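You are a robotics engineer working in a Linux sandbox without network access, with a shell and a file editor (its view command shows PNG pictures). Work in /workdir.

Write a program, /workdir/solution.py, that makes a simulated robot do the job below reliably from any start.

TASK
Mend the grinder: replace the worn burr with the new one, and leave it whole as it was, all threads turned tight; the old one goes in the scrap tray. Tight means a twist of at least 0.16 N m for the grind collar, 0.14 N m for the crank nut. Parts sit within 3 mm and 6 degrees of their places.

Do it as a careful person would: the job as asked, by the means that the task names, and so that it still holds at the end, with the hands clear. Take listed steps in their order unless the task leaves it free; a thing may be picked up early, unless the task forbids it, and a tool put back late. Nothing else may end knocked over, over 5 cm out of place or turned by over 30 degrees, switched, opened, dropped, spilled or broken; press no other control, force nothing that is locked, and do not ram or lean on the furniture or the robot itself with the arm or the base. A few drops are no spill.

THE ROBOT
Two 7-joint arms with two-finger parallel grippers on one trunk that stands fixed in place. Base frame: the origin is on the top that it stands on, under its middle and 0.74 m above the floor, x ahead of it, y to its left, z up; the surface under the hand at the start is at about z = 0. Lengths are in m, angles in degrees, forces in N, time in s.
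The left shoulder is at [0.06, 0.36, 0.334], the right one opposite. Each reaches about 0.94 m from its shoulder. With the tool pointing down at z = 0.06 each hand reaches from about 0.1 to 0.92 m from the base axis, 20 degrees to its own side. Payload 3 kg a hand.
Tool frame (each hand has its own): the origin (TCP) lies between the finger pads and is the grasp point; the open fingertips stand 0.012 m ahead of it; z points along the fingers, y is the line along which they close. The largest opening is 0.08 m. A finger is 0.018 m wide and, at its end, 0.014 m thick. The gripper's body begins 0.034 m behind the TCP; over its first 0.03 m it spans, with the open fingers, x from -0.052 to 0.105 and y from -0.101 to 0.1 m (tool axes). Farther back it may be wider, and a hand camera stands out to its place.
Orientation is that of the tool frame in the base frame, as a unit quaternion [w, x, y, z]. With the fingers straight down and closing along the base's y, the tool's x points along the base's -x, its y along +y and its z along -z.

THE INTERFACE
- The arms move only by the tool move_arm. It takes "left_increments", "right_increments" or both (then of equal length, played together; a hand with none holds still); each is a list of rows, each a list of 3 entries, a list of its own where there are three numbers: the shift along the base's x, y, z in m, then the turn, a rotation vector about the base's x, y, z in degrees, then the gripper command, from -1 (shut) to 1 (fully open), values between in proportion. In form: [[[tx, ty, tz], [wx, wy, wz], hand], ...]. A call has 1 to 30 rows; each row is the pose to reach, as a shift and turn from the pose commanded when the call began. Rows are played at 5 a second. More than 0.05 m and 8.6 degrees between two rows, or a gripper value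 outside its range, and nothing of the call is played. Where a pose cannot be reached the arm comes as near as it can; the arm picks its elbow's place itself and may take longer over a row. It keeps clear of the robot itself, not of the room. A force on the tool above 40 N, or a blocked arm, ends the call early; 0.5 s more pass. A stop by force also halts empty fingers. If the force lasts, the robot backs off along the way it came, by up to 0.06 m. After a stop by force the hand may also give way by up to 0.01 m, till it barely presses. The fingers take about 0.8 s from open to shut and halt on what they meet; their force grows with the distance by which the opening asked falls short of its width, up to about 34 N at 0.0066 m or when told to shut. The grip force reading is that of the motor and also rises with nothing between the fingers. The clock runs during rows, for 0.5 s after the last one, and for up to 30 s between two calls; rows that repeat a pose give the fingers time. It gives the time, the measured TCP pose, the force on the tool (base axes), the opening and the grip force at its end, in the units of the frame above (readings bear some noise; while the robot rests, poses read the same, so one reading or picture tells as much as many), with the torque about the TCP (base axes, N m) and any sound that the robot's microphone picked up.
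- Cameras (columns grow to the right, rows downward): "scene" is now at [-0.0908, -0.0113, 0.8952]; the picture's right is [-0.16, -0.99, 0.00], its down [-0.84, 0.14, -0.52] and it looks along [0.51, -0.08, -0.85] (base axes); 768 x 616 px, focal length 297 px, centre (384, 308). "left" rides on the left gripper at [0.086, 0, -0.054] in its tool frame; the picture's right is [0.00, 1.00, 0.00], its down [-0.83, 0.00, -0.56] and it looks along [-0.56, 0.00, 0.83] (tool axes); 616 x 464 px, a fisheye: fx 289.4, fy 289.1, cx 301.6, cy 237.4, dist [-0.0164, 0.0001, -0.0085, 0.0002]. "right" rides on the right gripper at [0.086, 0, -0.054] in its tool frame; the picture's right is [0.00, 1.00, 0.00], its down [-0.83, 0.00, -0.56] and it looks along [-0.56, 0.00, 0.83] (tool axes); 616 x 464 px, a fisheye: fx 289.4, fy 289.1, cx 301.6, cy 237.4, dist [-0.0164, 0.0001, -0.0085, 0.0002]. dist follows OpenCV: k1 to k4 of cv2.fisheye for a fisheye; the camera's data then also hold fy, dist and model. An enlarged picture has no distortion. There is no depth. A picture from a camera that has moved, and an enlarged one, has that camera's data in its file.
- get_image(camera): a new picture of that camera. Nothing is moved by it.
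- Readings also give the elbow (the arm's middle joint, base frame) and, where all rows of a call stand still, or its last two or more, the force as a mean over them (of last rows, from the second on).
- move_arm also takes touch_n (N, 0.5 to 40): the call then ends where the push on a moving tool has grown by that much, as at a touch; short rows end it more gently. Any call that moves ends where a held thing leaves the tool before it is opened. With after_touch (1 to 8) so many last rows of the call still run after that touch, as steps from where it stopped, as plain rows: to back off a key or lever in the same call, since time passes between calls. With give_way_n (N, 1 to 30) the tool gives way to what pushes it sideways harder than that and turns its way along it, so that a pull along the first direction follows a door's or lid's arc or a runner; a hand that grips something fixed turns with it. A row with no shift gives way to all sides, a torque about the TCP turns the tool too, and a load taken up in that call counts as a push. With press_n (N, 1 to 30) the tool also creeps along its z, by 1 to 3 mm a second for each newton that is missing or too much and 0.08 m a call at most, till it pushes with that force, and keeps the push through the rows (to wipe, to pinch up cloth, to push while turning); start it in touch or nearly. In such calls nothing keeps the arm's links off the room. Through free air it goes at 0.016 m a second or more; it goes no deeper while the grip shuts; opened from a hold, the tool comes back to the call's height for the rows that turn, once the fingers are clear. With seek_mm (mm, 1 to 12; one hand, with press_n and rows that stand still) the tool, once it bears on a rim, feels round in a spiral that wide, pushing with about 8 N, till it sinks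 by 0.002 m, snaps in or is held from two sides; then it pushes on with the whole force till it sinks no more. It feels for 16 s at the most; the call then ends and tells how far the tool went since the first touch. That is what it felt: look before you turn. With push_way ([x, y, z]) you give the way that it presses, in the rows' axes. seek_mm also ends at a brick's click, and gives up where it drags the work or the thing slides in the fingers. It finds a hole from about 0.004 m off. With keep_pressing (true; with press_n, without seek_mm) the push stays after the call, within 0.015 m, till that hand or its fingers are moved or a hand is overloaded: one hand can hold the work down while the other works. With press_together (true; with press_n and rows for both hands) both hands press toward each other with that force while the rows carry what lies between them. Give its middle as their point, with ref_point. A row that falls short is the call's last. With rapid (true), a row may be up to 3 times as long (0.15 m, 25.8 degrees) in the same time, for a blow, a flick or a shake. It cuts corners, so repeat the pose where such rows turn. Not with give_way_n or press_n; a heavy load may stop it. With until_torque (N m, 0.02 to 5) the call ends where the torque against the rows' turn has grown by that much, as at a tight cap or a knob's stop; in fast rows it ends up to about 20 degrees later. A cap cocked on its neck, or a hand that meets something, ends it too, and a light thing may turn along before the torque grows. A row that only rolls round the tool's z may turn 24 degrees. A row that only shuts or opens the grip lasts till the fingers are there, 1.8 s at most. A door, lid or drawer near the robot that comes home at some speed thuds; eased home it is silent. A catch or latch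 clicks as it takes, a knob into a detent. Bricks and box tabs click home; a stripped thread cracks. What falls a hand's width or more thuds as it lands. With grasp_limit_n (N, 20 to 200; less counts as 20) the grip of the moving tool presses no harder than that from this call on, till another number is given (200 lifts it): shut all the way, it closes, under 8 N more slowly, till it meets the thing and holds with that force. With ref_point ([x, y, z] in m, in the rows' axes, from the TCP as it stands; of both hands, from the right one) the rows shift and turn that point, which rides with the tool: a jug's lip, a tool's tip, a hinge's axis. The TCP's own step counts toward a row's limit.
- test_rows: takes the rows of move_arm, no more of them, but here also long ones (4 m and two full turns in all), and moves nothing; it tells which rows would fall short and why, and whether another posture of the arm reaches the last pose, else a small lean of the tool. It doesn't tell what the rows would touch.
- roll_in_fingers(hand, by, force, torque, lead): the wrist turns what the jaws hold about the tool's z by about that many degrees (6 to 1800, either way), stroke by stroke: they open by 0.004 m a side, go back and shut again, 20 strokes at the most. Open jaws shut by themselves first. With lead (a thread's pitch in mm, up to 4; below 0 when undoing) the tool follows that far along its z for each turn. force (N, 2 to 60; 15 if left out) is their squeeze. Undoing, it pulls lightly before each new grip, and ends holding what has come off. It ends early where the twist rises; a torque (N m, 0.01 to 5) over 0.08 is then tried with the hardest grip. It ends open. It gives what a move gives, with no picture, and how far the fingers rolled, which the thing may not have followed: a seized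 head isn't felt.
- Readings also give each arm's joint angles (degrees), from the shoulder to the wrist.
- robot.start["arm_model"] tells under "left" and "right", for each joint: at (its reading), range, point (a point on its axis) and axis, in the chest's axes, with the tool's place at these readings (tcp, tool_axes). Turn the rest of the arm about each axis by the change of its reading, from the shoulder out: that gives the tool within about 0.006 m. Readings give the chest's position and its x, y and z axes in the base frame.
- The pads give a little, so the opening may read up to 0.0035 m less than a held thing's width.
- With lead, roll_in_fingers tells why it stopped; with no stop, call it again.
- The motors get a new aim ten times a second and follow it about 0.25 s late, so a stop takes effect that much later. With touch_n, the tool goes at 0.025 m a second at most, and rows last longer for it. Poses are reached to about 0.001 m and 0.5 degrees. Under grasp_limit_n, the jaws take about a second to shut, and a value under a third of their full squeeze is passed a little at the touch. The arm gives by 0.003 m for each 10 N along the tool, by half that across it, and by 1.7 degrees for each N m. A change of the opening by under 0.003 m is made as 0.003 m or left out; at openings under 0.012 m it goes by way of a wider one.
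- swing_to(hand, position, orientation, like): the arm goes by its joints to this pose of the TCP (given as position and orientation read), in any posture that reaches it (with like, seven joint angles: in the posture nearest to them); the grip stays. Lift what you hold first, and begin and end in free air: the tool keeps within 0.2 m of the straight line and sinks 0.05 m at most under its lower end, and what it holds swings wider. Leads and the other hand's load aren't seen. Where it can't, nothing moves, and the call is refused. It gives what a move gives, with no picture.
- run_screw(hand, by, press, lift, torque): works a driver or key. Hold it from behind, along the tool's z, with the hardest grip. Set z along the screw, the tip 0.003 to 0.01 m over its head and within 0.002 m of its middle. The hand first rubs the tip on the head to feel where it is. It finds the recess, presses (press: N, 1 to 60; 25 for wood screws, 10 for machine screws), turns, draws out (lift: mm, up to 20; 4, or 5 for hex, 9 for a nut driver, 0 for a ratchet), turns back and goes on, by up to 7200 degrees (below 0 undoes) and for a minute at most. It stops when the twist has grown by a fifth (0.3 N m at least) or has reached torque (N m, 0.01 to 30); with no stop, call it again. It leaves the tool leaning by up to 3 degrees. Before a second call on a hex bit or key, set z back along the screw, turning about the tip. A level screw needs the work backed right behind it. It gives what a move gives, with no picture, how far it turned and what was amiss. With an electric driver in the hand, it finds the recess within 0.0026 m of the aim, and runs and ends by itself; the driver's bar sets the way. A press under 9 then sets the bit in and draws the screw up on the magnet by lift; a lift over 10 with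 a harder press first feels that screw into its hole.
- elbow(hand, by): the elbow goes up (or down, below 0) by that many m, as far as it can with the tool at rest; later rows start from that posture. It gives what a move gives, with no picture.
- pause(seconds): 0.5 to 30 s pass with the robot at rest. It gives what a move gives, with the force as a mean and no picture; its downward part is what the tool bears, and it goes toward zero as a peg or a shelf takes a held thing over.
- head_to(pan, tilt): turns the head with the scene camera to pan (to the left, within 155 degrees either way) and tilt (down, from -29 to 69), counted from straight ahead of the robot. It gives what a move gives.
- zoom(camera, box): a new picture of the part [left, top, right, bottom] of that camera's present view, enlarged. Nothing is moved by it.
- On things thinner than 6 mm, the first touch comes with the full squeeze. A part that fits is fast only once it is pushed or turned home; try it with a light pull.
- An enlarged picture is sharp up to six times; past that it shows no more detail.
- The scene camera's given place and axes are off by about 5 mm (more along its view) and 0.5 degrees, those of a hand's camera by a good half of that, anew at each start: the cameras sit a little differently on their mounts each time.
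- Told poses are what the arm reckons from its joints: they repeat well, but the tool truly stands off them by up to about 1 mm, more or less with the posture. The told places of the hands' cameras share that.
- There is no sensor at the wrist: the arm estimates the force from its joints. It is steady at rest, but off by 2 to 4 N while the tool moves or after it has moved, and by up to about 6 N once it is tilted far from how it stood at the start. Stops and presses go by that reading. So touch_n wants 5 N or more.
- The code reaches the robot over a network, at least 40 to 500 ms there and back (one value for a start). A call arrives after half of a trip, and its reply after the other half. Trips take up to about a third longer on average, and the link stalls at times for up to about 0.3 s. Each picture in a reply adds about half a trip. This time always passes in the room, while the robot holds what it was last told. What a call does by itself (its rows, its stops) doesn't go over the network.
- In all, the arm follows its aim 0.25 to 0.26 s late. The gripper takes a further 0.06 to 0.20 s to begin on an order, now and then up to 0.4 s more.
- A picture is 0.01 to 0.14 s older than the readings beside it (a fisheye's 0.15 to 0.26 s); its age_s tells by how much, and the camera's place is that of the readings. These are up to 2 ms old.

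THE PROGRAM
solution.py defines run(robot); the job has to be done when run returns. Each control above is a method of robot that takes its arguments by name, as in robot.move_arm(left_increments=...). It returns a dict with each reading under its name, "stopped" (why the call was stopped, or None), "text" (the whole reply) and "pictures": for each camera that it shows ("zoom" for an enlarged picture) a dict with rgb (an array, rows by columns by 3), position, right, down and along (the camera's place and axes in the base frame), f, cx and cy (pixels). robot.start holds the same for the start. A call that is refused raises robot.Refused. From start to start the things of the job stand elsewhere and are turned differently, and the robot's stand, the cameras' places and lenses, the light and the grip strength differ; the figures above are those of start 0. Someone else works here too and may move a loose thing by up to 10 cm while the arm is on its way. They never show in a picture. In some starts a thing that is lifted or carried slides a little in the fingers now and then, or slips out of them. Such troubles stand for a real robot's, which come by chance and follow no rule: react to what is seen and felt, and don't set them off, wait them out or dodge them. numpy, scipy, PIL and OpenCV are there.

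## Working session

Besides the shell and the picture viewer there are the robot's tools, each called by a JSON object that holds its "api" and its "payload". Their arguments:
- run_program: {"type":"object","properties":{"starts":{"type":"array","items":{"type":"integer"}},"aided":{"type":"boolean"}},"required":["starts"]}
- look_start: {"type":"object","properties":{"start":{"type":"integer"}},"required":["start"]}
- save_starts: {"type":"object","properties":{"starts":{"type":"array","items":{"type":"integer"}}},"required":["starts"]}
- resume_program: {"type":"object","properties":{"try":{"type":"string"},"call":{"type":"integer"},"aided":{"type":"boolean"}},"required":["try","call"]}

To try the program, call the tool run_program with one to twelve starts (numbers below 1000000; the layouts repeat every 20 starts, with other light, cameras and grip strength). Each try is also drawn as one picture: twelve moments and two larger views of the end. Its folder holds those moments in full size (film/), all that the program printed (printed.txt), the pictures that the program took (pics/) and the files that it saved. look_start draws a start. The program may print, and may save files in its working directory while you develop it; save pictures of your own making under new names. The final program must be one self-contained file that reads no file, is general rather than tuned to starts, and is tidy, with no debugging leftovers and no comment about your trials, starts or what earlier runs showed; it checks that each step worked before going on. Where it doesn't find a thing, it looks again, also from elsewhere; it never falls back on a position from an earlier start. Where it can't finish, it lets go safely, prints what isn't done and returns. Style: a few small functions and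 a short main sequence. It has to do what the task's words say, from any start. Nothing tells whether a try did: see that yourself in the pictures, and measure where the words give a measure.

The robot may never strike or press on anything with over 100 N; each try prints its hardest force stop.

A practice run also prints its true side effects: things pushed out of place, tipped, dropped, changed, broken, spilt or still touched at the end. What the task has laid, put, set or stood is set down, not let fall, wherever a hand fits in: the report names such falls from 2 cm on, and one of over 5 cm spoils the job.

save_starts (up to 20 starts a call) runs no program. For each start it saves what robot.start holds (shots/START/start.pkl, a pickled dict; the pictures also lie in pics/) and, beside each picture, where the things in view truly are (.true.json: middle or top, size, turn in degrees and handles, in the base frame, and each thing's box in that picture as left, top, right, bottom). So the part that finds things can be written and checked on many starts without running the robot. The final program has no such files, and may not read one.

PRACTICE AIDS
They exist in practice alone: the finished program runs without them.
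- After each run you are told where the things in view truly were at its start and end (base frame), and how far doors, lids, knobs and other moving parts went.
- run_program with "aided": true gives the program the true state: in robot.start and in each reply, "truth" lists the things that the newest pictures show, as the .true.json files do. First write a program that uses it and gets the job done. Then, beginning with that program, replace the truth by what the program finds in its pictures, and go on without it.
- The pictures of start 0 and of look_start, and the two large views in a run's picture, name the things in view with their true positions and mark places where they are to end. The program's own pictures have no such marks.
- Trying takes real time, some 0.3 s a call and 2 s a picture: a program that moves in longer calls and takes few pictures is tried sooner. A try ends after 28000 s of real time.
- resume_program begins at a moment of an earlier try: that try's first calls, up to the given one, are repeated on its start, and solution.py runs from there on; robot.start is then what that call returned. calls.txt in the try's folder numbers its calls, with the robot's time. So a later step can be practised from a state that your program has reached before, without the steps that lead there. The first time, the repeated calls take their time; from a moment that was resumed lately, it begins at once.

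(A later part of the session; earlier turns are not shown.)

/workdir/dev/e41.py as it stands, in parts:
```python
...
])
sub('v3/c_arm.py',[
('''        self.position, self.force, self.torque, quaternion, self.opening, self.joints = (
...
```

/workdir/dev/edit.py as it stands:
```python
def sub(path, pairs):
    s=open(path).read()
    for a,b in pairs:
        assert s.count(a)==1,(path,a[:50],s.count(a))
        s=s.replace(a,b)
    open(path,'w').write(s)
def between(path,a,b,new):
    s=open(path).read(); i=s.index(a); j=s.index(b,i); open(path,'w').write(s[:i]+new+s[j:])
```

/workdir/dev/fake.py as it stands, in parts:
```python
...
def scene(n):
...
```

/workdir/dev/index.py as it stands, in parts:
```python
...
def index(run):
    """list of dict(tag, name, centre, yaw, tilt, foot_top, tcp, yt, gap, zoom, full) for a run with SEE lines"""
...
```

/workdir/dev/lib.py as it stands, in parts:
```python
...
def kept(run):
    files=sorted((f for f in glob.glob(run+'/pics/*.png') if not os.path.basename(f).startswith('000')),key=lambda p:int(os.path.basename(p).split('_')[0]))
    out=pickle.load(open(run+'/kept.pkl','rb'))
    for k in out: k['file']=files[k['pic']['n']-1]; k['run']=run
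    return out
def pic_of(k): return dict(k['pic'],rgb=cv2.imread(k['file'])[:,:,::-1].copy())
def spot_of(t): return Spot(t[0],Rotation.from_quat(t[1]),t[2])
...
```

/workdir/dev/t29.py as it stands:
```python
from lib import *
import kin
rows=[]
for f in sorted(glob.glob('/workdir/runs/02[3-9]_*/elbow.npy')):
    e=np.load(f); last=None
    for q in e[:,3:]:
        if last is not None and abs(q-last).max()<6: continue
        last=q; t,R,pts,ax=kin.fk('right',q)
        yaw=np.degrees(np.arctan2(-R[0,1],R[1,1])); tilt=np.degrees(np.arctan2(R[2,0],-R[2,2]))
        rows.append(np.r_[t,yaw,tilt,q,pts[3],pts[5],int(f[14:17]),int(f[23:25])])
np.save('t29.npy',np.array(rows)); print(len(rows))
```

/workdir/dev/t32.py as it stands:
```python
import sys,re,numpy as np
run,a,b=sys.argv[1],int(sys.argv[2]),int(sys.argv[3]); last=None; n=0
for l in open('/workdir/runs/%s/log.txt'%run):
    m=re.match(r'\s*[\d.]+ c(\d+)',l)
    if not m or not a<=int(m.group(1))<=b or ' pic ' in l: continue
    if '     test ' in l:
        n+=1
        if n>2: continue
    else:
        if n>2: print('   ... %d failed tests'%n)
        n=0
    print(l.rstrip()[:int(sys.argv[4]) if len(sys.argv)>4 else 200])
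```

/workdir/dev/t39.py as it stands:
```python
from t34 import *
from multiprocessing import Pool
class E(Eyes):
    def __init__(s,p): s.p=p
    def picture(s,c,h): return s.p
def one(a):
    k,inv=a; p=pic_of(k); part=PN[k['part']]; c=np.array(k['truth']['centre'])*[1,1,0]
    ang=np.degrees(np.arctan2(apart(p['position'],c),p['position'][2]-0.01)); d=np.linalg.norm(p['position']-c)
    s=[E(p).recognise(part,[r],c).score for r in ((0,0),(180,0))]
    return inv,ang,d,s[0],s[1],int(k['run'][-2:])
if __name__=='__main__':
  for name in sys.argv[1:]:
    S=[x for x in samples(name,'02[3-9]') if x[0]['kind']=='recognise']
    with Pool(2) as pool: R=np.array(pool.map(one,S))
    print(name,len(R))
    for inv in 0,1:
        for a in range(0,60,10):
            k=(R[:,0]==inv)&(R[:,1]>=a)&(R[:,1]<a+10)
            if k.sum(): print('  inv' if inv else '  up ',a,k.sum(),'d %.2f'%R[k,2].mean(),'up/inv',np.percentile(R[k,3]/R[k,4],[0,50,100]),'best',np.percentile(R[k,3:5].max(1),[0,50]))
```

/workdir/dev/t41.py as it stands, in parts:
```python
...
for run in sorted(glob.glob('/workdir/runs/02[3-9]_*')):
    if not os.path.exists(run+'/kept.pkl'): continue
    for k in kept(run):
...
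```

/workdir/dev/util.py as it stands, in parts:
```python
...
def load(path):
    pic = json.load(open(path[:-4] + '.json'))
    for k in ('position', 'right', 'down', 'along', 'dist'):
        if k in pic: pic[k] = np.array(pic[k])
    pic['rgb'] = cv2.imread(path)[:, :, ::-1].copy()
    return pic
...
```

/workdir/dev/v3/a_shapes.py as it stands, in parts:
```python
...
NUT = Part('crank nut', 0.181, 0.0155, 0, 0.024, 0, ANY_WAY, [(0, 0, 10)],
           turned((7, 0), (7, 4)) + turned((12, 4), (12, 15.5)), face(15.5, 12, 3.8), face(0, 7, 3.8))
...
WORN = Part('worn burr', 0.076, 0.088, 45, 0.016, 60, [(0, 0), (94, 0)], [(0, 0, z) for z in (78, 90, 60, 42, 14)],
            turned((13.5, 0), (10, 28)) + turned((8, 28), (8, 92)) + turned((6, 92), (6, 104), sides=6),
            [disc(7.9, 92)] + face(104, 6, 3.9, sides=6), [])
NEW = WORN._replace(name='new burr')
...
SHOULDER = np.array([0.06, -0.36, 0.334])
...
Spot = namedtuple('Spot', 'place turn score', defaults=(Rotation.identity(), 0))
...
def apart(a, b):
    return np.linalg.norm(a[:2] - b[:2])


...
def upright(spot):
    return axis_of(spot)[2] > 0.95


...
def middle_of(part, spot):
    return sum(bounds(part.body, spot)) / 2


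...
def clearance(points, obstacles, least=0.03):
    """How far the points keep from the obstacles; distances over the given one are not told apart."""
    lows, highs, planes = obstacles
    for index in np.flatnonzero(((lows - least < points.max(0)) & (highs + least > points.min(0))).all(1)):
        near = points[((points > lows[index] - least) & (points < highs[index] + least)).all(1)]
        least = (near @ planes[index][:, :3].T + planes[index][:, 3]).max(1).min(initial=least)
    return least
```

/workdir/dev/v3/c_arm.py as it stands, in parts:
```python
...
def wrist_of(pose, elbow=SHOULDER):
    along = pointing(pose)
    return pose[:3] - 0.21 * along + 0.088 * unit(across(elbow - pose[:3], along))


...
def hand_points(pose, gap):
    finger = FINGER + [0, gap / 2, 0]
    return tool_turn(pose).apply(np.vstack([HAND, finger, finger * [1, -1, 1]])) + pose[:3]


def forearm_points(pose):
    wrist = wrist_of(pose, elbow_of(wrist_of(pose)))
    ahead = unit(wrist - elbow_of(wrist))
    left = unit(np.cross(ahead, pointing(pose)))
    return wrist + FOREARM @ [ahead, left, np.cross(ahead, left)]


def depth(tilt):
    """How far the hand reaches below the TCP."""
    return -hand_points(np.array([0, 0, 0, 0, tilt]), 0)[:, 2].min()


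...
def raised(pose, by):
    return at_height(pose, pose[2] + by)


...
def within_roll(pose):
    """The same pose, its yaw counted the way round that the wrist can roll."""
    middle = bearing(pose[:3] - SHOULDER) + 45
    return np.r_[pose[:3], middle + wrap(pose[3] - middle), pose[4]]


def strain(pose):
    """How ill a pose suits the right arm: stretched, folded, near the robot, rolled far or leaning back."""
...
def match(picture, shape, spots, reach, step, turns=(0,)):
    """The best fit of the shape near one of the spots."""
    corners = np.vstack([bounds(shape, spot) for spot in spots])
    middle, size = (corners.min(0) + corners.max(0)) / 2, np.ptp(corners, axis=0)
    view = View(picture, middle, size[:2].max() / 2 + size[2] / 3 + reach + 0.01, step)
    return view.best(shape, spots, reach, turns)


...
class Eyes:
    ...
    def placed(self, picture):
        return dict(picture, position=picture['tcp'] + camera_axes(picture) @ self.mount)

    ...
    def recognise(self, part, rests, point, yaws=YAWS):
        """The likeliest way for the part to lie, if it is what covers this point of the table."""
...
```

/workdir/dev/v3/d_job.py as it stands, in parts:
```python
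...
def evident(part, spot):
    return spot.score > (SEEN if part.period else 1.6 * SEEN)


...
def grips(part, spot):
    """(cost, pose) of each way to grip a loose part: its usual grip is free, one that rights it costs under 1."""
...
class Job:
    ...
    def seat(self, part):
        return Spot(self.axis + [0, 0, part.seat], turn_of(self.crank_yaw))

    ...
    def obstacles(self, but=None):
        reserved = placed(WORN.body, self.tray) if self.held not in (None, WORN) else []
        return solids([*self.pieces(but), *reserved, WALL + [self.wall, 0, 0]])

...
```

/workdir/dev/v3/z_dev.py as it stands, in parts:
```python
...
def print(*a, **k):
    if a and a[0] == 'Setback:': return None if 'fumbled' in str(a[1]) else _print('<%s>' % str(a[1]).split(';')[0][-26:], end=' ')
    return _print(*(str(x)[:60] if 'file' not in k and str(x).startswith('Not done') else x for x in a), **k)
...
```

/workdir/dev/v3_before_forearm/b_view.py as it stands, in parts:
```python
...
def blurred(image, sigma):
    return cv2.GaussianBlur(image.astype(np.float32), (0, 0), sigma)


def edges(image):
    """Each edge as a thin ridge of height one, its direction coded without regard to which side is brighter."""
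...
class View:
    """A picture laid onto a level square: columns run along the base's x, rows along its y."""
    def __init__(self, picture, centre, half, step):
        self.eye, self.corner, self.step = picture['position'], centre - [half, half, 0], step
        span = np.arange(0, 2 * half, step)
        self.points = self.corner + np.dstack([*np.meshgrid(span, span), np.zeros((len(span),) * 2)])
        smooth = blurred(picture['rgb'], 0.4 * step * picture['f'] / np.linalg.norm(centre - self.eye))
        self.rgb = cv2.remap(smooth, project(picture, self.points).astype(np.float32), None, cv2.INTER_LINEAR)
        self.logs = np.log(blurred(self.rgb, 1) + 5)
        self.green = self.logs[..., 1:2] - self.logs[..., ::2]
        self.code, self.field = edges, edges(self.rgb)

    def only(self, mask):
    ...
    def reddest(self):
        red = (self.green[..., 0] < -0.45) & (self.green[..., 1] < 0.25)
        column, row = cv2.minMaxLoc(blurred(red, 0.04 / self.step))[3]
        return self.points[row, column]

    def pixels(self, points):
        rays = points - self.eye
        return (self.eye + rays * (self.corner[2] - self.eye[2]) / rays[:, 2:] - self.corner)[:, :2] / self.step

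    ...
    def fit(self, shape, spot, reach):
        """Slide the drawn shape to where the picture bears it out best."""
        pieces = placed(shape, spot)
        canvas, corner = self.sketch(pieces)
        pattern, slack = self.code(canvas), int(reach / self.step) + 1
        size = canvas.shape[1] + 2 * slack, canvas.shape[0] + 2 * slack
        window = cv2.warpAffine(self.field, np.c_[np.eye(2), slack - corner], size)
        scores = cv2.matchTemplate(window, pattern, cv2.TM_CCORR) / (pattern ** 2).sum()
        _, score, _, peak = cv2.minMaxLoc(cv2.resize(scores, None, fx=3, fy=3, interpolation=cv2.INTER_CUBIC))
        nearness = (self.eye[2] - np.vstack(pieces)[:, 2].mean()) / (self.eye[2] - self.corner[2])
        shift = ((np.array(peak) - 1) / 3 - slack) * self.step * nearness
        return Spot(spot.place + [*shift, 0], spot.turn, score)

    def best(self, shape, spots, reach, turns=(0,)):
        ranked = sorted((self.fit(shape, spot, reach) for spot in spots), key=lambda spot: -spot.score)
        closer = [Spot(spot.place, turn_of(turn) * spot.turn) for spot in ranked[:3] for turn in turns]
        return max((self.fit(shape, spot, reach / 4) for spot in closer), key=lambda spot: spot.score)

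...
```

```bash
cd /workdir/dev; python t32.py 030_start102 725 750 260; python - <<'EOF'
import numpy as np
e=np.load('/workdir/runs/030_start102/elbow.npy'); last=None
for r in e[-75:]:
    if last is None or abs(r-last).max()>1: print(r.round(2).tolist())
    last=r
EOF
```

```text
1052.7 c726    choose 0.0435 0.012 -> [0.209, -0.1517, 0.0222, 67.0, 20.0] [0.1s]
1064.0 c732      move {'touch_n': 10}  [] [ 0.2086 -0.1508  0.0223] [ 1.3 -0.7  2.1] Tz -0.07 gap 0.0432
1066.7 c734 >> park
1066.7 c734    landing  -> (0.04336 -49) [0.0s]
1066.7 c736      test right hand would fall short: row 2, 3 (row 2: joint 4 at its end (1 is at the shoulder); short by 0.048 m and 24.0 degrees; anothe
1066.7 c737    choose 0.0435 0.025 -> [0.3105, -0.3324, 0.0434, 146.2807, -49.0] [1.6s]
1066.7 c738      test right hand would fall short: row 2, 3 (row 2: joint 4 at its end (1 is at the shoulder); short by 0.056 m and 28.0 degrees; anothe
1066.7 c739      test right hand would fall short: row 2, 3 (row 2: joint 4 at its end (1 is at the shoulder); short by 0.002 m and 15.0 degrees; anothe
1080.2 c748 !! park  the arm fell short [ 0.3103 -0.3316  0.0928] [73.7935 13.6929]
1080.2 c748 !! mount crank the arm fell short [ 0.3103 -0.3316  0.0928] [73.7935 13.6929]
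1080.2 c748 >> free_hand
1083.9 c750 !! free_hand  the arm fell short [ 0.3103 -0.3316  0.0928] [73.7935 13.6929]
1083.9 c750 >> free_hand
[0.17, -0.27, 0.63, 46.0, 11.7, -12.6, 117.8, -3.2, 69.8, -15.0]
[0.18, -0.26, 0.62, 45.6, 14.4, -12.3, 119.1, -2.7, 66.0, -15.0]
[0.15, -0.31, 0.65, 43.6, 3.3, -16.8, 137.3, 1.6, 39.7, 27.0]
[0.21, -0.24, 0.6, 43.2, 21.5, -14.5, 137.2, 14.1, 22.6, 18.1]
[0.24, -0.23, 0.57, 39.8, 29.4, -10.2, 135.0, 17.7, 16.9, 15.2]
[0.21, -0.24, 0.6, 42.9, 21.5, -14.2, 137.4, 13.7, 22.5, 18.3]
[0.22, -0.27, 0.61, 32.8, 19.6, -10.4, 146.3, 25.6, 72.4, 3.7]
[0.24, -0.26, 0.58, 32.2, 25.4, -9.2, 144.4, 27.3, 69.4, 1.7]
[0.26, -0.25, 0.57, 31.8, 28.7, -8.5, 143.3, 28.1, 67.3, 0.5]
[0.22, -0.28, 0.61, 32.1, 19.3, -9.7, 146.5, 25.3, 72.4, 4.0]
[0.14, -0.33, 0.65, 31.3, 0.9, -10.9, 148.8, 20.4, 86.2, 12.0]
[0.1, -0.3, 0.65, 46.9, -1.9, 7.0, 147.4, -11.6, 78.8, -9.3]
[0.1, -0.3, 0.65, 47.6, -1.0, 7.9, 146.0, -10.2, 79.0, -8.6]
[0.13, -0.26, 0.64, 47.1, 6.9, 7.9, 146.6, -11.8, 71.2, -6.3]
[0.06, -0.35, 0.66, 50.9, -13.9, 5.9, 168.6, -3.5, 45.0, -7.8]
[0.1, -0.3, 0.65, 49.1, -1.3, 6.4, 168.0, -6.8, 33.3, -5.1]
[0.15, -0.25, 0.63, 49.3, 11.8, 4.3, 165.6, -14.0, 22.9, 0.5]
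[0.1, -0.3, 0.65, 48.1, -1.1, 7.6, 168.0, -6.7, 33.0, -5.1]
[0.08, -0.32, 0.66, 48.5, -6.6, 7.9, 168.6, -4.4, 37.8, -6.8]
[0.1, -0.39, 0.66, 43.9, -11.3, -36.5, 172.1, -42.9, 36.1, -19.3]
[0.09, -0.44, 0.65, 56.3, -17.5, -56.8, 173.7, -56.6, 34.3, -19.9]
[0.09, -0.45, 0.65, 57.7, -18.2, -58.9, 173.7, -57.6, 34.5, -19.6]
[0.19, -0.28, 0.62, 53.5, 15.4, -44.7, 172.5, -34.0, 2.9, -30.4]
[0.09, -0.44, 0.65, 57.4, -17.8, -58.2, 173.7, -56.8, 34.4, -20.2]
```

```bash
cd /workdir/dev; grep -n 'FUMBLE\|!! mount\|!! scrap\|!! remove' ../runs/030_start106/log.txt | cut -c1-170 | head -14; grep -n 'FUMBLE\|!! mount\|!! free' ../runs/030_start103/log.txt | cut -c1-200; grep -n 'FUMBLE' ../runs/030_start101/log.txt ../runs/030_start97/log.txt
```

```text
45: 169.4 c110 FUMBLE crank nut [  0.4131  -0.0016   0.224  133.5831   0.    ]
48: 177.2 c113 !! remove crank nut fumbled [0.4228 0.0033 0.2229] [125.9415   0.    ]
124: 473.7 c282 FUMBLE worn burr [ 0.3414  0.0576  0.2965 43.8462 45.    ]
127: 479.3 c285 !! scrap worn burr fumbled [0.3451 0.0758 0.2957] [36.1538 45.    ]
178: 542.5 c357 !! scrap worn burr the hand met something over the worn burr [0.3438 0.1006 0.0184] [153.  20.]
250: 625.3 c460 !! scrap worn burr the hand met something over the worn burr [0.3195 0.1337 0.0186] [-27. -20.]
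286: 654.2 c503 !! scrap worn burr the hand cannot get there [0.389  0.1226 0.1839] [ 0. 45.]
329: 735.5 c579 !! mount grinding ring stopped in row 2 (right hand): the held thing left the tool; the commanded pose is now the measured one [ 0.2394 -0.4789  0.0856] [
351: 769.8 c616 FUMBLE grinding ring [  0.245   -0.4535   0.2435 -40.      45.    ]
353: 774.7 c619 !! mount grinding ring fumbled [ 0.2448 -0.4539  0.2439] [-40.  45.]
401: 849.0 c694 FUMBLE grind collar [ 0.1438  0.105   0.1593 30.     45.    ]
402: 853.5 c697 !! mount grind collar fumbled [0.1433 0.1047 0.1986] [30. 45.]
451:1007.7 c784 FUMBLE hopper [ 0.287  -0.3083  0.1603 50.     45.    ]
452:1012.2 c787 !! mount hopper fumbled [ 0.2865 -0.3082  0.1995] [50. 45.]
39: 165.9 c110 FUMBLE crank nut [ 0.501  -0.0405  0.1051 55.9224  0.    ]
102: 429.3 c267 FUMBLE worn burr [ 0.3202 -0.0998  0.2483 90.     45.    ]
169: 567.7 c415 FUMBLE grind collar [  0.4935  -0.0177   0.2385 133.75    45.    ]
171: 571.4 c418 !! mount grind collar fumbled [ 0.4581 -0.0348  0.239 ] [135.  45.]
220: 734.6 c519 !! mount hopper the hopper does not snap in [ 0.3199 -0.0987  0.1374] [90. 45.]
242: 786.1 c570 !! mount hopper stopped in row 2 (right hand): the force on the tool passed its limit at 40 N (the readings are from after the stop); the commanded pose is now the measured one [ 0.320
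261: 817.7 c607 FUMBLE hopper [ 0.2282  0.0642  0.2395 54.2857 45.    ]
263: 821.2 c610 !! mount hopper fumbled [0.247  0.0317 0.2395] [61.4286 45.    ]
287: 846.1 c647 FUMBLE hopper [ 0.2037  0.1048  0.1999 50.     45.    ]
289: 849.9 c650 !! mount hopper fumbled [0.2033 0.1046 0.2385] [50. 45.]
../runs/030_start101/log.txt:45: 187.6 c126 FUMBLE crank [ 0.353  -0.0743  0.225  76.2487 45.    ]
../runs/030_start101/log.txt:72: 232.9 c166 FUMBLE hopper cover [ 0.4057 -0.2108  0.1497 43.3421  0.    ]
../runs/030_start101/log.txt:101: 271.1 c205 FUMBLE hopper [ 0.2544  0.074   0.2395 60.0607 45.    ]
../runs/030_start97/log.txt:73: 398.2 c209 FUMBLE grind collar [  0.3782  -0.0714   0.2385 124.0903  45.    ]
```

```bash
cd /workdir/dev; python t32.py 030_start106 286 545 215 | grep -v "test\|strays\|free_hand\|>> locate\|elbow" | grep -v 'recognise.* 0\.[0-3].) \[' | cut -c1-215 | head -40; echo ...; tail -22 ../runs/030_start106/log.txt | grep -v pic | cut -c1-220 | head -12
```

```text
 483.1 c287 >> scrap worn burr
 483.1 c289    choose 0.08 0.02 -> [0.35, 0.1, 0.37, 80.0, 20.0] [0.1s]
 489.6 c298    recognise worn burr [0.3663, 0.1833, 0.0] -> Spot([381.2 101.9  14.4] ypr[-118.   94.   62.] 0.43) [0.3s] TRUE [[0.38, 0.2, 0.014], 135.0, 94, [-0.008, 0.036]]
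 489.6 c300    choose 0.036 0.012 -> [0.3632, 0.1531, 0.184, 170.0, 45.0] [0.0s]
 499.2 c307    recognise worn burr [0.4026, 0.1461, 0.0] -> Spot([377.7  92.7  14.4] ypr[-118.   94.   62.] 0.51) [0.3s] TRUE [[0.38, 0.2, 0.014], 135.0, 94, [-0.008, 0.036]]
 499.2 c309    find worn burr Spot([377.7  92.7  14.4] ypr[-118.   94.   62.] 0.51) 0.02 30 -> Spot([377.7  92.5  14.4] ypr[-118.   94.   62.] 0.42) [0.4s] TRUE [[0.38, 0.2, 0.014], 135.0, 94, [-0.008, 0.036]]
 499.2 c311    choose 0.036 0.012 -> [0.3598, 0.1437, 0.184, 170.0, 45.0] [0.0s]
 505.2 c317    recognise worn burr [0.3992, 0.1367, 0.0] -> Spot([378.   93.5  14.4] ypr[-118.   94.   62.] 0.50) [0.3s] TRUE [[0.38, 0.2, 0.014], 135.0, 94, [-0.008, 0.036]]
 505.2 c319    find worn burr Spot([378.   93.5  14.4] ypr[-118.   94.   62.] 0.50) 0.02 30 -> Spot([376.8  90.7  14.4] ypr[-118.   94.   62.] 0.43) [0.4s] TRUE [[0.38, 0.2, 0.014], 135.0, 94, [-0.008, 0.036]]
 505.2 c321    choose 0.036 0.012 -> [0.4376, 0.128, 0.184, -10.0, 45.0] [0.0s]
 515.5 c329    find worn burr Spot([409.8  80.4  14.4] ypr[-26.  94. 154.] 0.35) 0.02 30 -> Spot([384.7  95.7  14.4] ypr[-26.  94. 154.] 0.39) [0.3s] TRUE [[0.38, 0.2, 0.014], 135.0, 94, [-0.008, 0.036]]
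 515.5 c331    choose 0.036 0.012 -> [0.379, 0.1224, 0.184, 10.0, 45.0] [0.0s]
 522.0 c337    recognise worn burr [0.3396, 0.1154, 0.0] -> Spot([281.6 153.6  14.4] ypr[152.  94. -28.] 0.40) [0.3s] TRUE [[0.38, 0.2, 0.014], 135.0, 94, [-0.008, 0.036]]
 522.0 c339    find worn burr Spot([281.6 153.6  14.4] ypr[152.  94. -28.] 0.40) 0.02 30 -> Spot([273.3 134.9  14.4] ypr[153.  94. -27.] 0.37) [0.3s] TRUE [[0.38, 0.2, 0.014], 135.0, 94, [-0.008, 0.036]]
 522.0 c341    choose 0.036 0.012 -> [0.3574, 0.1212, 0.184, 10.0, 45.0] [0.0s]
 528.0 c349    find worn burr Spot([284.6 153.1  14.4] ypr[152.  94. -28.] 0.37) 0.02 30 -> Spot([275.6 135.   14.4] ypr[153.  94. -27.] 0.35) [0.4s] TRUE [[0.38, 0.2, 0.014], 135.0, 94, [-0.008, 0.036]]
 528.0 c349 >> grasp worn burr
 528.0 c351    choose 0.036 0.012 -> [0.3437, 0.1003, 0.0154, 153.0, 20.0] [0.4s]
 542.5 c357      move {'touch_n': 10} stopped in row 2 (right hand): the force on the tool changed by as much as  [] [0.3438 0.1006 0.0184] [1.5 0.  3.9] Tz 0.05 gap 0.0364
 542.5 c357 !! grasp worn burr the hand met something over the worn burr [0.3438 0.1006 0.0184] [153.  20.]
 542.5 c357 !! scrap worn burr the hand met something over the worn burr [0.3438 0.1006 0.0184] [153.  20.]
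 546.5 c359 >> scrap worn burr
 546.5 c361    choose 0.036 0.012 -> [0.3597, 0.1213, 0.184, 10.0, 45.0] [0.0s]
 555.9 c370    find worn burr Spot([383.5 103.5  14.4] ypr[-26.  94. 154.] 0.37) 0.02 30 -> Spot([363.3  91.1  14.4] ypr[-27.  94. 153.] 0.34) [0.4s] TRUE [[0.38, 0.2, 0.014], 135.0, 94, [-0.008, 0.036]]
 555.9 c372    choose 0.036 0.012 -> [0.358, 0.1186, 0.184, 10.0, 45.0] [0.0s]
 561.9 c380    find worn burr Spot([282.4 155.3  14.4] ypr[152.  94. -28.] 0.36) 0.02 30 -> Spot([282.4 154.7  14.4] ypr[152.5  94.  -27.5] 0.36) [0.4s] TRUE [[0.38, 0.2, 0.014], 135.0, 94, [-0.008, 0.036]]
 561.9 c382    choose 0.036 0.012 -> [0.3668, 0.1337, 0.184, 0.0, 45.0] [0.0s]
 568.0 c390    find worn burr Spot([373.8  82.4  14.4] ypr[-28.  94. 152.] 0.37) 0.02 30 -> Spot([374.3  82.9  14.4] ypr[-27.5  94.  152.5] 0.36) [0.4s] TRUE [[0.38, 0.2, 0.014], 135.0, 94, [-0.008, 0.036]]
 568.0 c392    choose 0.036 0.012 -> [0.3692, 0.1108, 0.184, 10.0, 45.0] [0.0s]
 574.3 c400    find worn burr Spot([385.8 102.9  14.4] ypr[-26.  94. 154.] 0.35) 0.02 30 -> Spot([367.8  89.1  14.4] ypr[-27.5  94.  152.5] 0.34) [0.3s] TRUE [[0.38, 0.2, 0.014], 135.0, 94, [-0.008, 0.036]]
 574.3 c402    choose 0.036 0.012 -> [0.3628, 0.1171, 0.184, 10.0, 45.0] [0.0s]
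 580.3 c410    find worn burr Spot([282.3 155.2  14.4] ypr[152.  94. -28.] 0.37) 0.02 30 -> Spot([284.3 154.1  14.4] ypr[152.  94. -28.] 0.37) [0.4s] TRUE [[0.38, 0.2, 0.014], 135.0, 94, [-0.008, 0.036]]
 580.3 c412    choose 0.08 0.02 -> [0.35, 0.1, 0.37, 80.0, 20.0] [0.1s]
 590.2 c421    recognise worn burr [0.3663, 0.1833, 0.0] -> Spot([381.4 102.3  14.4] ypr[-118.   94.   62.] 0.44) [0.3s] TRUE [[0.38, 0.2, 0.014], 135.0, 94, [-0.008, 0.036]]
 590.2 c423    choose 0.036 0.012 -> [0.4404, 0.1328, 0.184, -20.0, 45.0] [0.0s]
 600.0 c432    find worn burr Spot([374.8  93.6  14.4] ypr[-118.   94.   62.] 0.33) 0.02 30 -> Spot([375.2  93.4  14.4] ypr[-117.5   94.    62.5] 0.32) [0.4s] TRUE [[0.38, 0.2, 0.014], 135.0, 94, [-0.008, 0.036]]
 600.0 c434    choose 0.036 0.012 -> [0.4356, 0.1309, 0.184, -10.0, 45.0] [0.0s]
 606.2 c442    find worn burr Spot([400.9  88.8  14.4] ypr[-26.  94. 154.] 0.34) 0.02 30 -> Spot([385.9  96.8  14.4] ypr[-25.5  94.  154.5] 0.39) [0.4s] TRUE [[0.38, 0.2, 0.014], 135.0, 94, [-0.008, 0.036]]
 606.2 c444    choose 0.036 0.012 -> [0.3799, 0.1231, 0.184, 10.0, 45.0] [0.0s]
 612.5 c452    find worn burr Spot([390.9  98.3  14.4] ypr[-26.  94. 154.] 0.39) 0.02 30 -> Spot([389.8  97.2  14.4] ypr[-27.  94. 153.] 0.36) [0.4s] TRUE [[0.38, 0.2, 0.014], 135.0, 94, [-0.008, 0.036]]
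...
1267.9 c1037 >> grasp crank nut
1267.9 c1038 !! choose 0.044 0.012 the hand cannot get there [0.4198 0.0319 0.0961] [70. 45.]
1267.9 c1038 !! grasp crank nut the hand cannot get there [0.4198 0.0319 0.0961] [70. 45.]
1267.9 c1038 !! mount crank nut the hand cannot get there [0.4198 0.0319 0.0961] [70. 45.]
1267.9 c1038 >> free_hand 
1274.3 c1040 >> mount crank nut
1274.3 c1040 >> locate crank nut
1274.3 c1042    choose 0.044 0.012 -> [0.4192, 0.0317, 0.0955, 70.0, 45.0] [0.1s] 
1278.7 c1048    recognise crank nut [0.4055, -0.0059, 0.0] -> Spot([405.4  -6.1  -0. ] ypr[0. 0. 0.] 0.93) [0.2s] TRUE [[0.405, -0.005, 0.008], -27.0, 0, [0.0, 0.016]]
1278.7 c1050    find crank nut Spot([405.4  -6.1  -0. ] ypr[0. 0. 0.] 0.93) 0.02 15 -> Spot([405.4  -5.7  -0. ] ypr[0. 0. 0.] 0.67) [0.1s] TRUE [[0.405, -0.005, 0.008], -27.0, 0, [0.0, 0.016]]
1278.7 c1050 >> grasp crank nut
1278.7 c1051 !! choose 0.044 0.012 the hand cannot get there [0.4195 0.0313 0.0958] [70. 45.]
```

```bash
cd /workdir/dev; python t32.py 030_start106 503 560 200 | grep  "find worn\|>> \(mount\|scrap\)" | cut -c1-170 | head -6; cat > t43.py <<'EOF'
from fake import *
job=scene(6); job.spots.pop(WORN); job.spots[NEW]=job.seat(NEW); job.spots[NUT]=Spot(np.array([0.4054,-0.006,0])); job.arm.pose=np.array([0.42,0.03,0.096,70,45])
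O=job.obstacles(NUT); R=[]
for c,p in grips(NUT,job.spots[NUT]):
    p=within_roll(p); h=min(clearance(hand_points(raised(p,b),0.044),O) for b in np.arange(0,0.26,0.02)); f=min(clearance(forearm_points(raised(p,b)),O) for b in np.arange(0,0.26,0.02))
    R.append((min(h,f),h,f,c,strain(p),*p[2:]))
R=np.array(R); np.set_printoptions(precision=3); print(len(R)); print(R[np.argsort(-R[:,0])[:8]]); print([round(depth(t),3) for t in (-35,-20,0,20,40,55)])
EOF
python t43.py; python t32.py 030_start103 480 572 230 | grep -v "choose\|elbow\|>> " | cut -c1-230 | head -30
```

```text
 660.8 c505 >> scrap worn burr
 665.2 c515    find worn burr Spot([287.1 158.4  14.4] ypr[152.  94. -28.] 0.37) 0.02 30 -> Spot([286.7 158.   14.4] ypr[152.  94. -28.] 0.34) [0.4s] TRUE [[0.385, 0.206,
 671.4 c525    find worn burr Spot([287.6 158.   14.4] ypr[152.  94. -28.] 0.38) 0.02 30 -> Spot([285.2 158.8  14.4] ypr[152.  94. -28.] 0.35) [0.4s] TRUE [[0.385, 0.206,
 671.4 c525 >> mount new burr
180
[[ -0.003  -0.003   0.03    2.1     0.091   0.015 195.    -20.   ]
 [ -0.004  -0.004   0.03    2.1     4.998   0.015 240.    -20.   ]
 [ -0.004  -0.004   0.03    2.033   0.004   0.015  60.     20.   ]
 [ -0.004  -0.004   0.03    2.15    0.074   0.017  45.     55.   ]
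 [ -0.004  -0.004   0.03    2.15    4.994   0.016 240.    -35.   ]
 [ -0.004  -0.004   0.03    2.1     0.004   0.016  60.     40.   ]
 [ -0.005  -0.005   0.03    2.15    0.039   0.017  60.     55.   ]
 [ -0.007  -0.007   0.03    2.1     0.014   0.016  45.     40.   ]]
[np.float64(0.015), np.float64(0.014), np.float64(0.012), np.float64(0.014), np.float64(0.015), np.float64(0.016)]
 704.9 c491    find hopper Spot([191.4 129.7  -0. ] ypr[-145.     0.   107.5] 0.00) 0.02 15 -> Spot([191.7 129.9  -0. ] ypr[-145.     0.   107.5] 0.94) [0.0s] TRUE [[0.32, -0.1, 0.131], -90.0, 0, [0.11, 0.152]]
 710.6 c498      move {'touch_n': 10}  [] [0.1926 0.1303 0.0311] [ 0.6  0.7 -0.4] Tz 0.04 gap 0.0784
 723.1 c507      move {'touch_n': 6} stopped in row 3 (right hand): the force on the tool changed by as much as  [] [ 0.3202 -0.1     0.147 ] [ 0.6  0.5 -1.2] Tz -0.02 gap 0.0576
 725.9 c510      move {'touch_n': 6} stopped in row 1 (right hand): the force on the tool changed by as much as  ['heard: snap'] [ 0.3201 -0.0994  0.1404] [-0.4  1.7 -4.1] Tz 0.04 gap 0.0576
 734.6 c519 !! mount hopper the hopper does not snap in [ 0.3199 -0.0987  0.1374] [90. 45.]
 739.9 c522      move {}  ['heard: pop'] [ 0.3201 -0.0996  0.2304] [-0.2  0.7 -1.3] Tz 0.05 gap 0.0573
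 741.9 c524    landing  -> (0.031 45) [0.0s]
 752.6 c533      move {'touch_n': 6} stopped in row 14 (right hand): the force on the tool changed by as much as [] [0.1916 0.1299 0.0277] [0.6 1.  1.2] Tz 0.23 gap 0.0573
 758.6 c544    recognise hopper [0.1914, 0.1297, 0.0] -> Spot([191.  129.3   0. ] ypr[0. 0. 0.] 0.94) [0.5s] TRUE [[0.32, -0.1, 0.131], -90.0, 0, [0.11, 0.152]]
 758.6 c546    find hopper Spot([191.  129.3   0. ] ypr[0. 0. 0.] 0.94) 0.02 15 -> Spot([191.2 129.3   0. ] ypr[0. 0. 0.] 0.95) [0.0s] TRUE [[0.32, -0.1, 0.131], -90.0, 0, [0.11, 0.152]]
 765.1 c553      move {'touch_n': 10}  [] [0.1911 0.129  0.0311] [2.2 0.6 1.1] Tz 0.04 gap 0.0784
 778.4 c562      move {'touch_n': 6} stopped in row 3 (right hand): the force on the tool changed by as much as  ['heard: snap'] [ 0.3202 -0.1     0.1412] [-2.3  1.5 -2.2] Tz 0.16 gap 0.057
 786.1 c570      move {} stopped in row 2 (right hand): the force on the tool passed its limit at 40 [] [ 0.3202 -0.0999  0.1412] [-1.1  0.5  1.2] Tz 0.18 gap 0.057
 786.1 c570 !! mount hopper stopped in row 2 (right hand): the force on the tool passed its limit at 40 N (the readings are from after the stop); the commanded pose is now the measured one [ 0.3202 -0.0999  0.1412] [90.2424 44.791
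 790.0 c572      move {}  ['heard: pop'] [ 0.3197 -0.1002  0.1533] [ 0.7  0.5 -1. ] Tz -0.05 gap 0.057
```

```bash
cd /workdir/dev
cat > t44.py <<'EOF'
from t39 import *
S=[]
for run in sorted(glob.glob('/workdir/runs/02[3-8]_*')+glob.glob('/workdir/runs/030_*')):
    if not os.path.exists(run+'/kept.pkl'): continue
    for k in kept(run):
        if k['kind'] in ('recognise','find') and k['truth'] and k['out'][2]>0.25:
            s=spot_of(k['out'])
            if s.place[2]<0.07 and (k['kind']=='recognise' or not upright(s)): S.append(k)
def red(k):
    part=PN[k['part']]; s=spot_of(k['out']); p=pic_of(k); m=middle_of(part,s)
    v=View(p,m,0.08,0.001); r=(v.green[...,0]<-0.45)&(v.green[...,1]<0.25); mask=np.zeros(r.shape,np.uint8)
    for pc in placed(part.body,s): cv2.fillConvexPoly(mask,cv2.convexHull(np.int32(v.pixels(pc))),1)
    return list(PN).index(k['part']),apart(m,np.array(k['truth']['centre']))<0.012,s.score,r[mask>0].mean(),k['kind']=='find',upright(s)
with Pool(2) as pool: R=np.array(pool.map(red,S))
for i,n in enumerate(PN):
    for ok in 1,0:
        k=(R[:,0]==i)&(R[:,1]==ok)
        if ok==0: k&=R[:,2]>(0.25 if PN[n].period else 0.4)
        if k.sum(): print(n[-6:],'true ' if ok else 'false',k.sum(),'score',np.percentile(R[k,2],[0,5,50,100]),'red',np.percentile(R[k,3],[0,10,50,90,100]))
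EOF
python t44.py
```

```text
nk nut true  120 score [0.48 0.57 0.84 1.05] red [0. 0. 0. 0. 0.]
nk nut false 3 score [0.44 0.44 0.46 0.47] red [0. 0. 0. 0. 0.]
crank true  73 score [0.31 0.34 0.53 0.82] red [0. 0. 0. 0. 0.]
crank false 33 score [0.25 0.25 0.28 0.53] red [0.   0.   0.   0.27 0.98]
 cover true  103 score [0.48 0.51 0.89 1.02] red [0. 0. 0. 0. 0.]
 cover false 12 score [0.41 0.41 0.79 1.  ] red [0. 0. 0. 0. 0.]
hopper true  87 score [0.35 0.4  0.66 0.98] red [0. 0. 0. 0. 0.]
hopper false 35 score [0.41 0.44 0.57 0.96] red [0.   0.   0.   0.   0.11]
collar true  142 score [0.49 0.58 0.79 0.91] red [0. 0. 0. 0. 0.]
collar false 14 score [0.41 0.41 0.43 0.85] red [0.   0.   0.98 0.98 1.  ]
g ring true  155 score [0.34 0.69 0.9  1.03] red [0. 0. 0. 0. 0.]
g ring false 5 score [0.4  0.4  0.42 0.96] red [0.   0.   0.   0.86 0.95]
n burr true  44 score [0.38 0.45 0.66 0.8 ] red [0.   0.   0.   0.   0.05]
n burr false 65 score [0.26 0.27 0.36 0.69] red [0.   0.   0.64 0.93 0.99]
w burr true  139 score [0.25 0.29 0.42 0.59] red [0. 0. 0. 0. 0.]
w burr false 45 score [0.26 0.26 0.3  0.79] red [0.   0.   0.   0.12 0.67]
```

```bash
cd /workdir/dev; cat > e42.py <<'EOF'
from edit import *
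sub('v3/b_view.py',[
("""        self.code, self.field = edges, edges(self.rgb)
""","""        self.red = np.float32((self.green[..., 0] < -0.45) & (self.green[..., 1] < 0.25))
        self.code, self.field, self.taboo = edges, edges(self.rgb), 0 * self.red
"""),
("""        red = (self.green[..., 0] < -0.45) & (self.green[..., 1] < 0.25)
        column, row = cv2.minMaxLoc(blurred(red, 0.04 / self.step))[3]
""","""        column, row = cv2.minMaxLoc(blurred(self.red, 0.04 / self.step))[3]
"""),
('''        """Slide the drawn shape to where the picture bears it out best."""''','''        """Slide the drawn shape to where the picture bears it out best, keeping its rim off what is taboo."""'''),
("""        window = cv2.warpAffine(self.field, np.c_[np.eye(2), slack - corner], size)
        scores = cv2.matchTemplate(window, pattern, cv2.TM_CCORR) / (pattern ** 2).sum()
""","""        window, taboo = (cv2.warpAffine(layer, np.c_[np.eye(2), slack - corner], size)
                         for layer in (self.field, self.taboo))
        scores = cv2.matchTemplate(window, pattern, cv2.TM_CCORR) / (pattern ** 2).sum()
        if taboo.any():
            rim = np.float32((canvas > 0) & (cv2.distanceTransform(canvas, cv2.DIST_L2, 3) < 0.004 / self.step))
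            scores -= cv2.matchTemplate(taboo, rim / rim.sum(), cv2.TM_CCORR)
"""),
])
sub('v3/c_arm.py',[
('''    """The best fit of the shape near one of the spots."""''','''    """The best fit of a part's shape near one of the spots; what has the tray's red is no part."""'''),
("    return view.best(shape, spots, reach, turns)","    view.taboo = view.red\n    return view.best(shape, spots, reach, turns)"),
])
EOF
python e42.py; cat > t45.py <<'EOF'
from t39 import *
S=[]
for run in sorted(glob.glob('/workdir/runs/02[3-8]_*')+glob.glob('/workdir/runs/030_*')):
    if not os.path.exists(run+'/kept.pkl'): continue
    K=[k for k in kept(run) if k['kind']=='recognise' and k['truth']]
    trays=[t['truth']['mill scrap'] for t in kept(run) if t['kind']=='strays' and 'mill scrap' in t['truth']]
    if not trays: continue
    tr=np.array(trays[0].get('centre',trays[0].get('top')))
    S+=[k for k in K if apart(k['args'][1],tr)<0.09 and k['out'][2]>0.25][:12]
def redo(k):
    part=PN[k['part']]; s=E(pic_of(k)).recognise(part,part.rests,k['args'][1]); c=np.array(k['truth']['centre']); o=spot_of(k['out'])
    return k['run'][-11:],part.name[-6:],apart(c,k['args'][1])<0.06,apart(middle_of(part,o),c)<0.012,round(o.score,2),apart(middle_of(part,s),c)<0.012,round(s.score,2),evident(part,s)
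with Pool(2) as pool: R=pool.map(redo,S)
print(len(R),'near-truth cases',sum(r[2] for r in R))
for r in R:
    if r[2] or r[7]: print(*r)
EOF
python t45.py | head -50
```

```text
75 near-truth cases 4
023_start47 crank False False 0.25 False 0.29 True
30_start103 n burr False False 0.43 False 0.37 True
30_start104 n burr True True 0.46 True 0.48 True
30_start106 n burr True False 0.43 True 0.36 True
30_start106 n burr True False 0.51 False 0.23 False
30_start106 n burr False False 0.4 False 0.26 True
30_start106 n burr False False 0.37 False 0.25 True
30_start107 crank False False 0.35 False 0.26 True
30_start107 n burr True True 0.57 True 0.5 True
```

```bash
cd /workdir/dev; sed -i "s#runs/02\[3-9\]_\*/elbow.npy#runs/0[23]*_*/elbow.npy#; s#int(f\[23:25\])#int(re.search(r'start(\\\\d+)',f).group(1))#; s#^import kin#import kin,re#" t29.py; python t29.py; cat > t46.py <<'EOF'
from lib import *
D=np.load('t29.npy'); s=np.array([np.linalg.norm(wrist_of(d[:5])-SHOULDER) for d in D]); q4=D[:,8]
np.set_printoptions(precision=3)
for a in 150,155,160,163,166,169,172:
    k=(q4>=a)&(q4<a+3); print(a,k.sum(),np.percentile(s[k],[0,50,100]))
k=(D[:,18]==28)|(D[:,18]==25); print('nominal min stretch',np.percentile(s[k],[0,0.1,1,5]))
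for p in [0.3103,-0.3316,0.0928,73.8,13.7],[0.3103,-0.3316,0.0928,67,20]: print(np.linalg.norm(wrist_of(np.array(p))-SHOULDER))
EOF
python t46.py
```

```text
13565
150 684 [0.228 0.333 0.349]
155 555 [0.23  0.306 0.322]
160 495 [0.159 0.288 0.294]
163 150 [0.209 0.26  0.277]
166 74 [0.156 0.252 0.259]
169 38 [0.182 0.208 0.242]
172 47 [0.16  0.206 0.224]
nominal min stretch [0.217 0.25  0.272 0.29 ]
0.18943868598433022
0.20969552440573536
```

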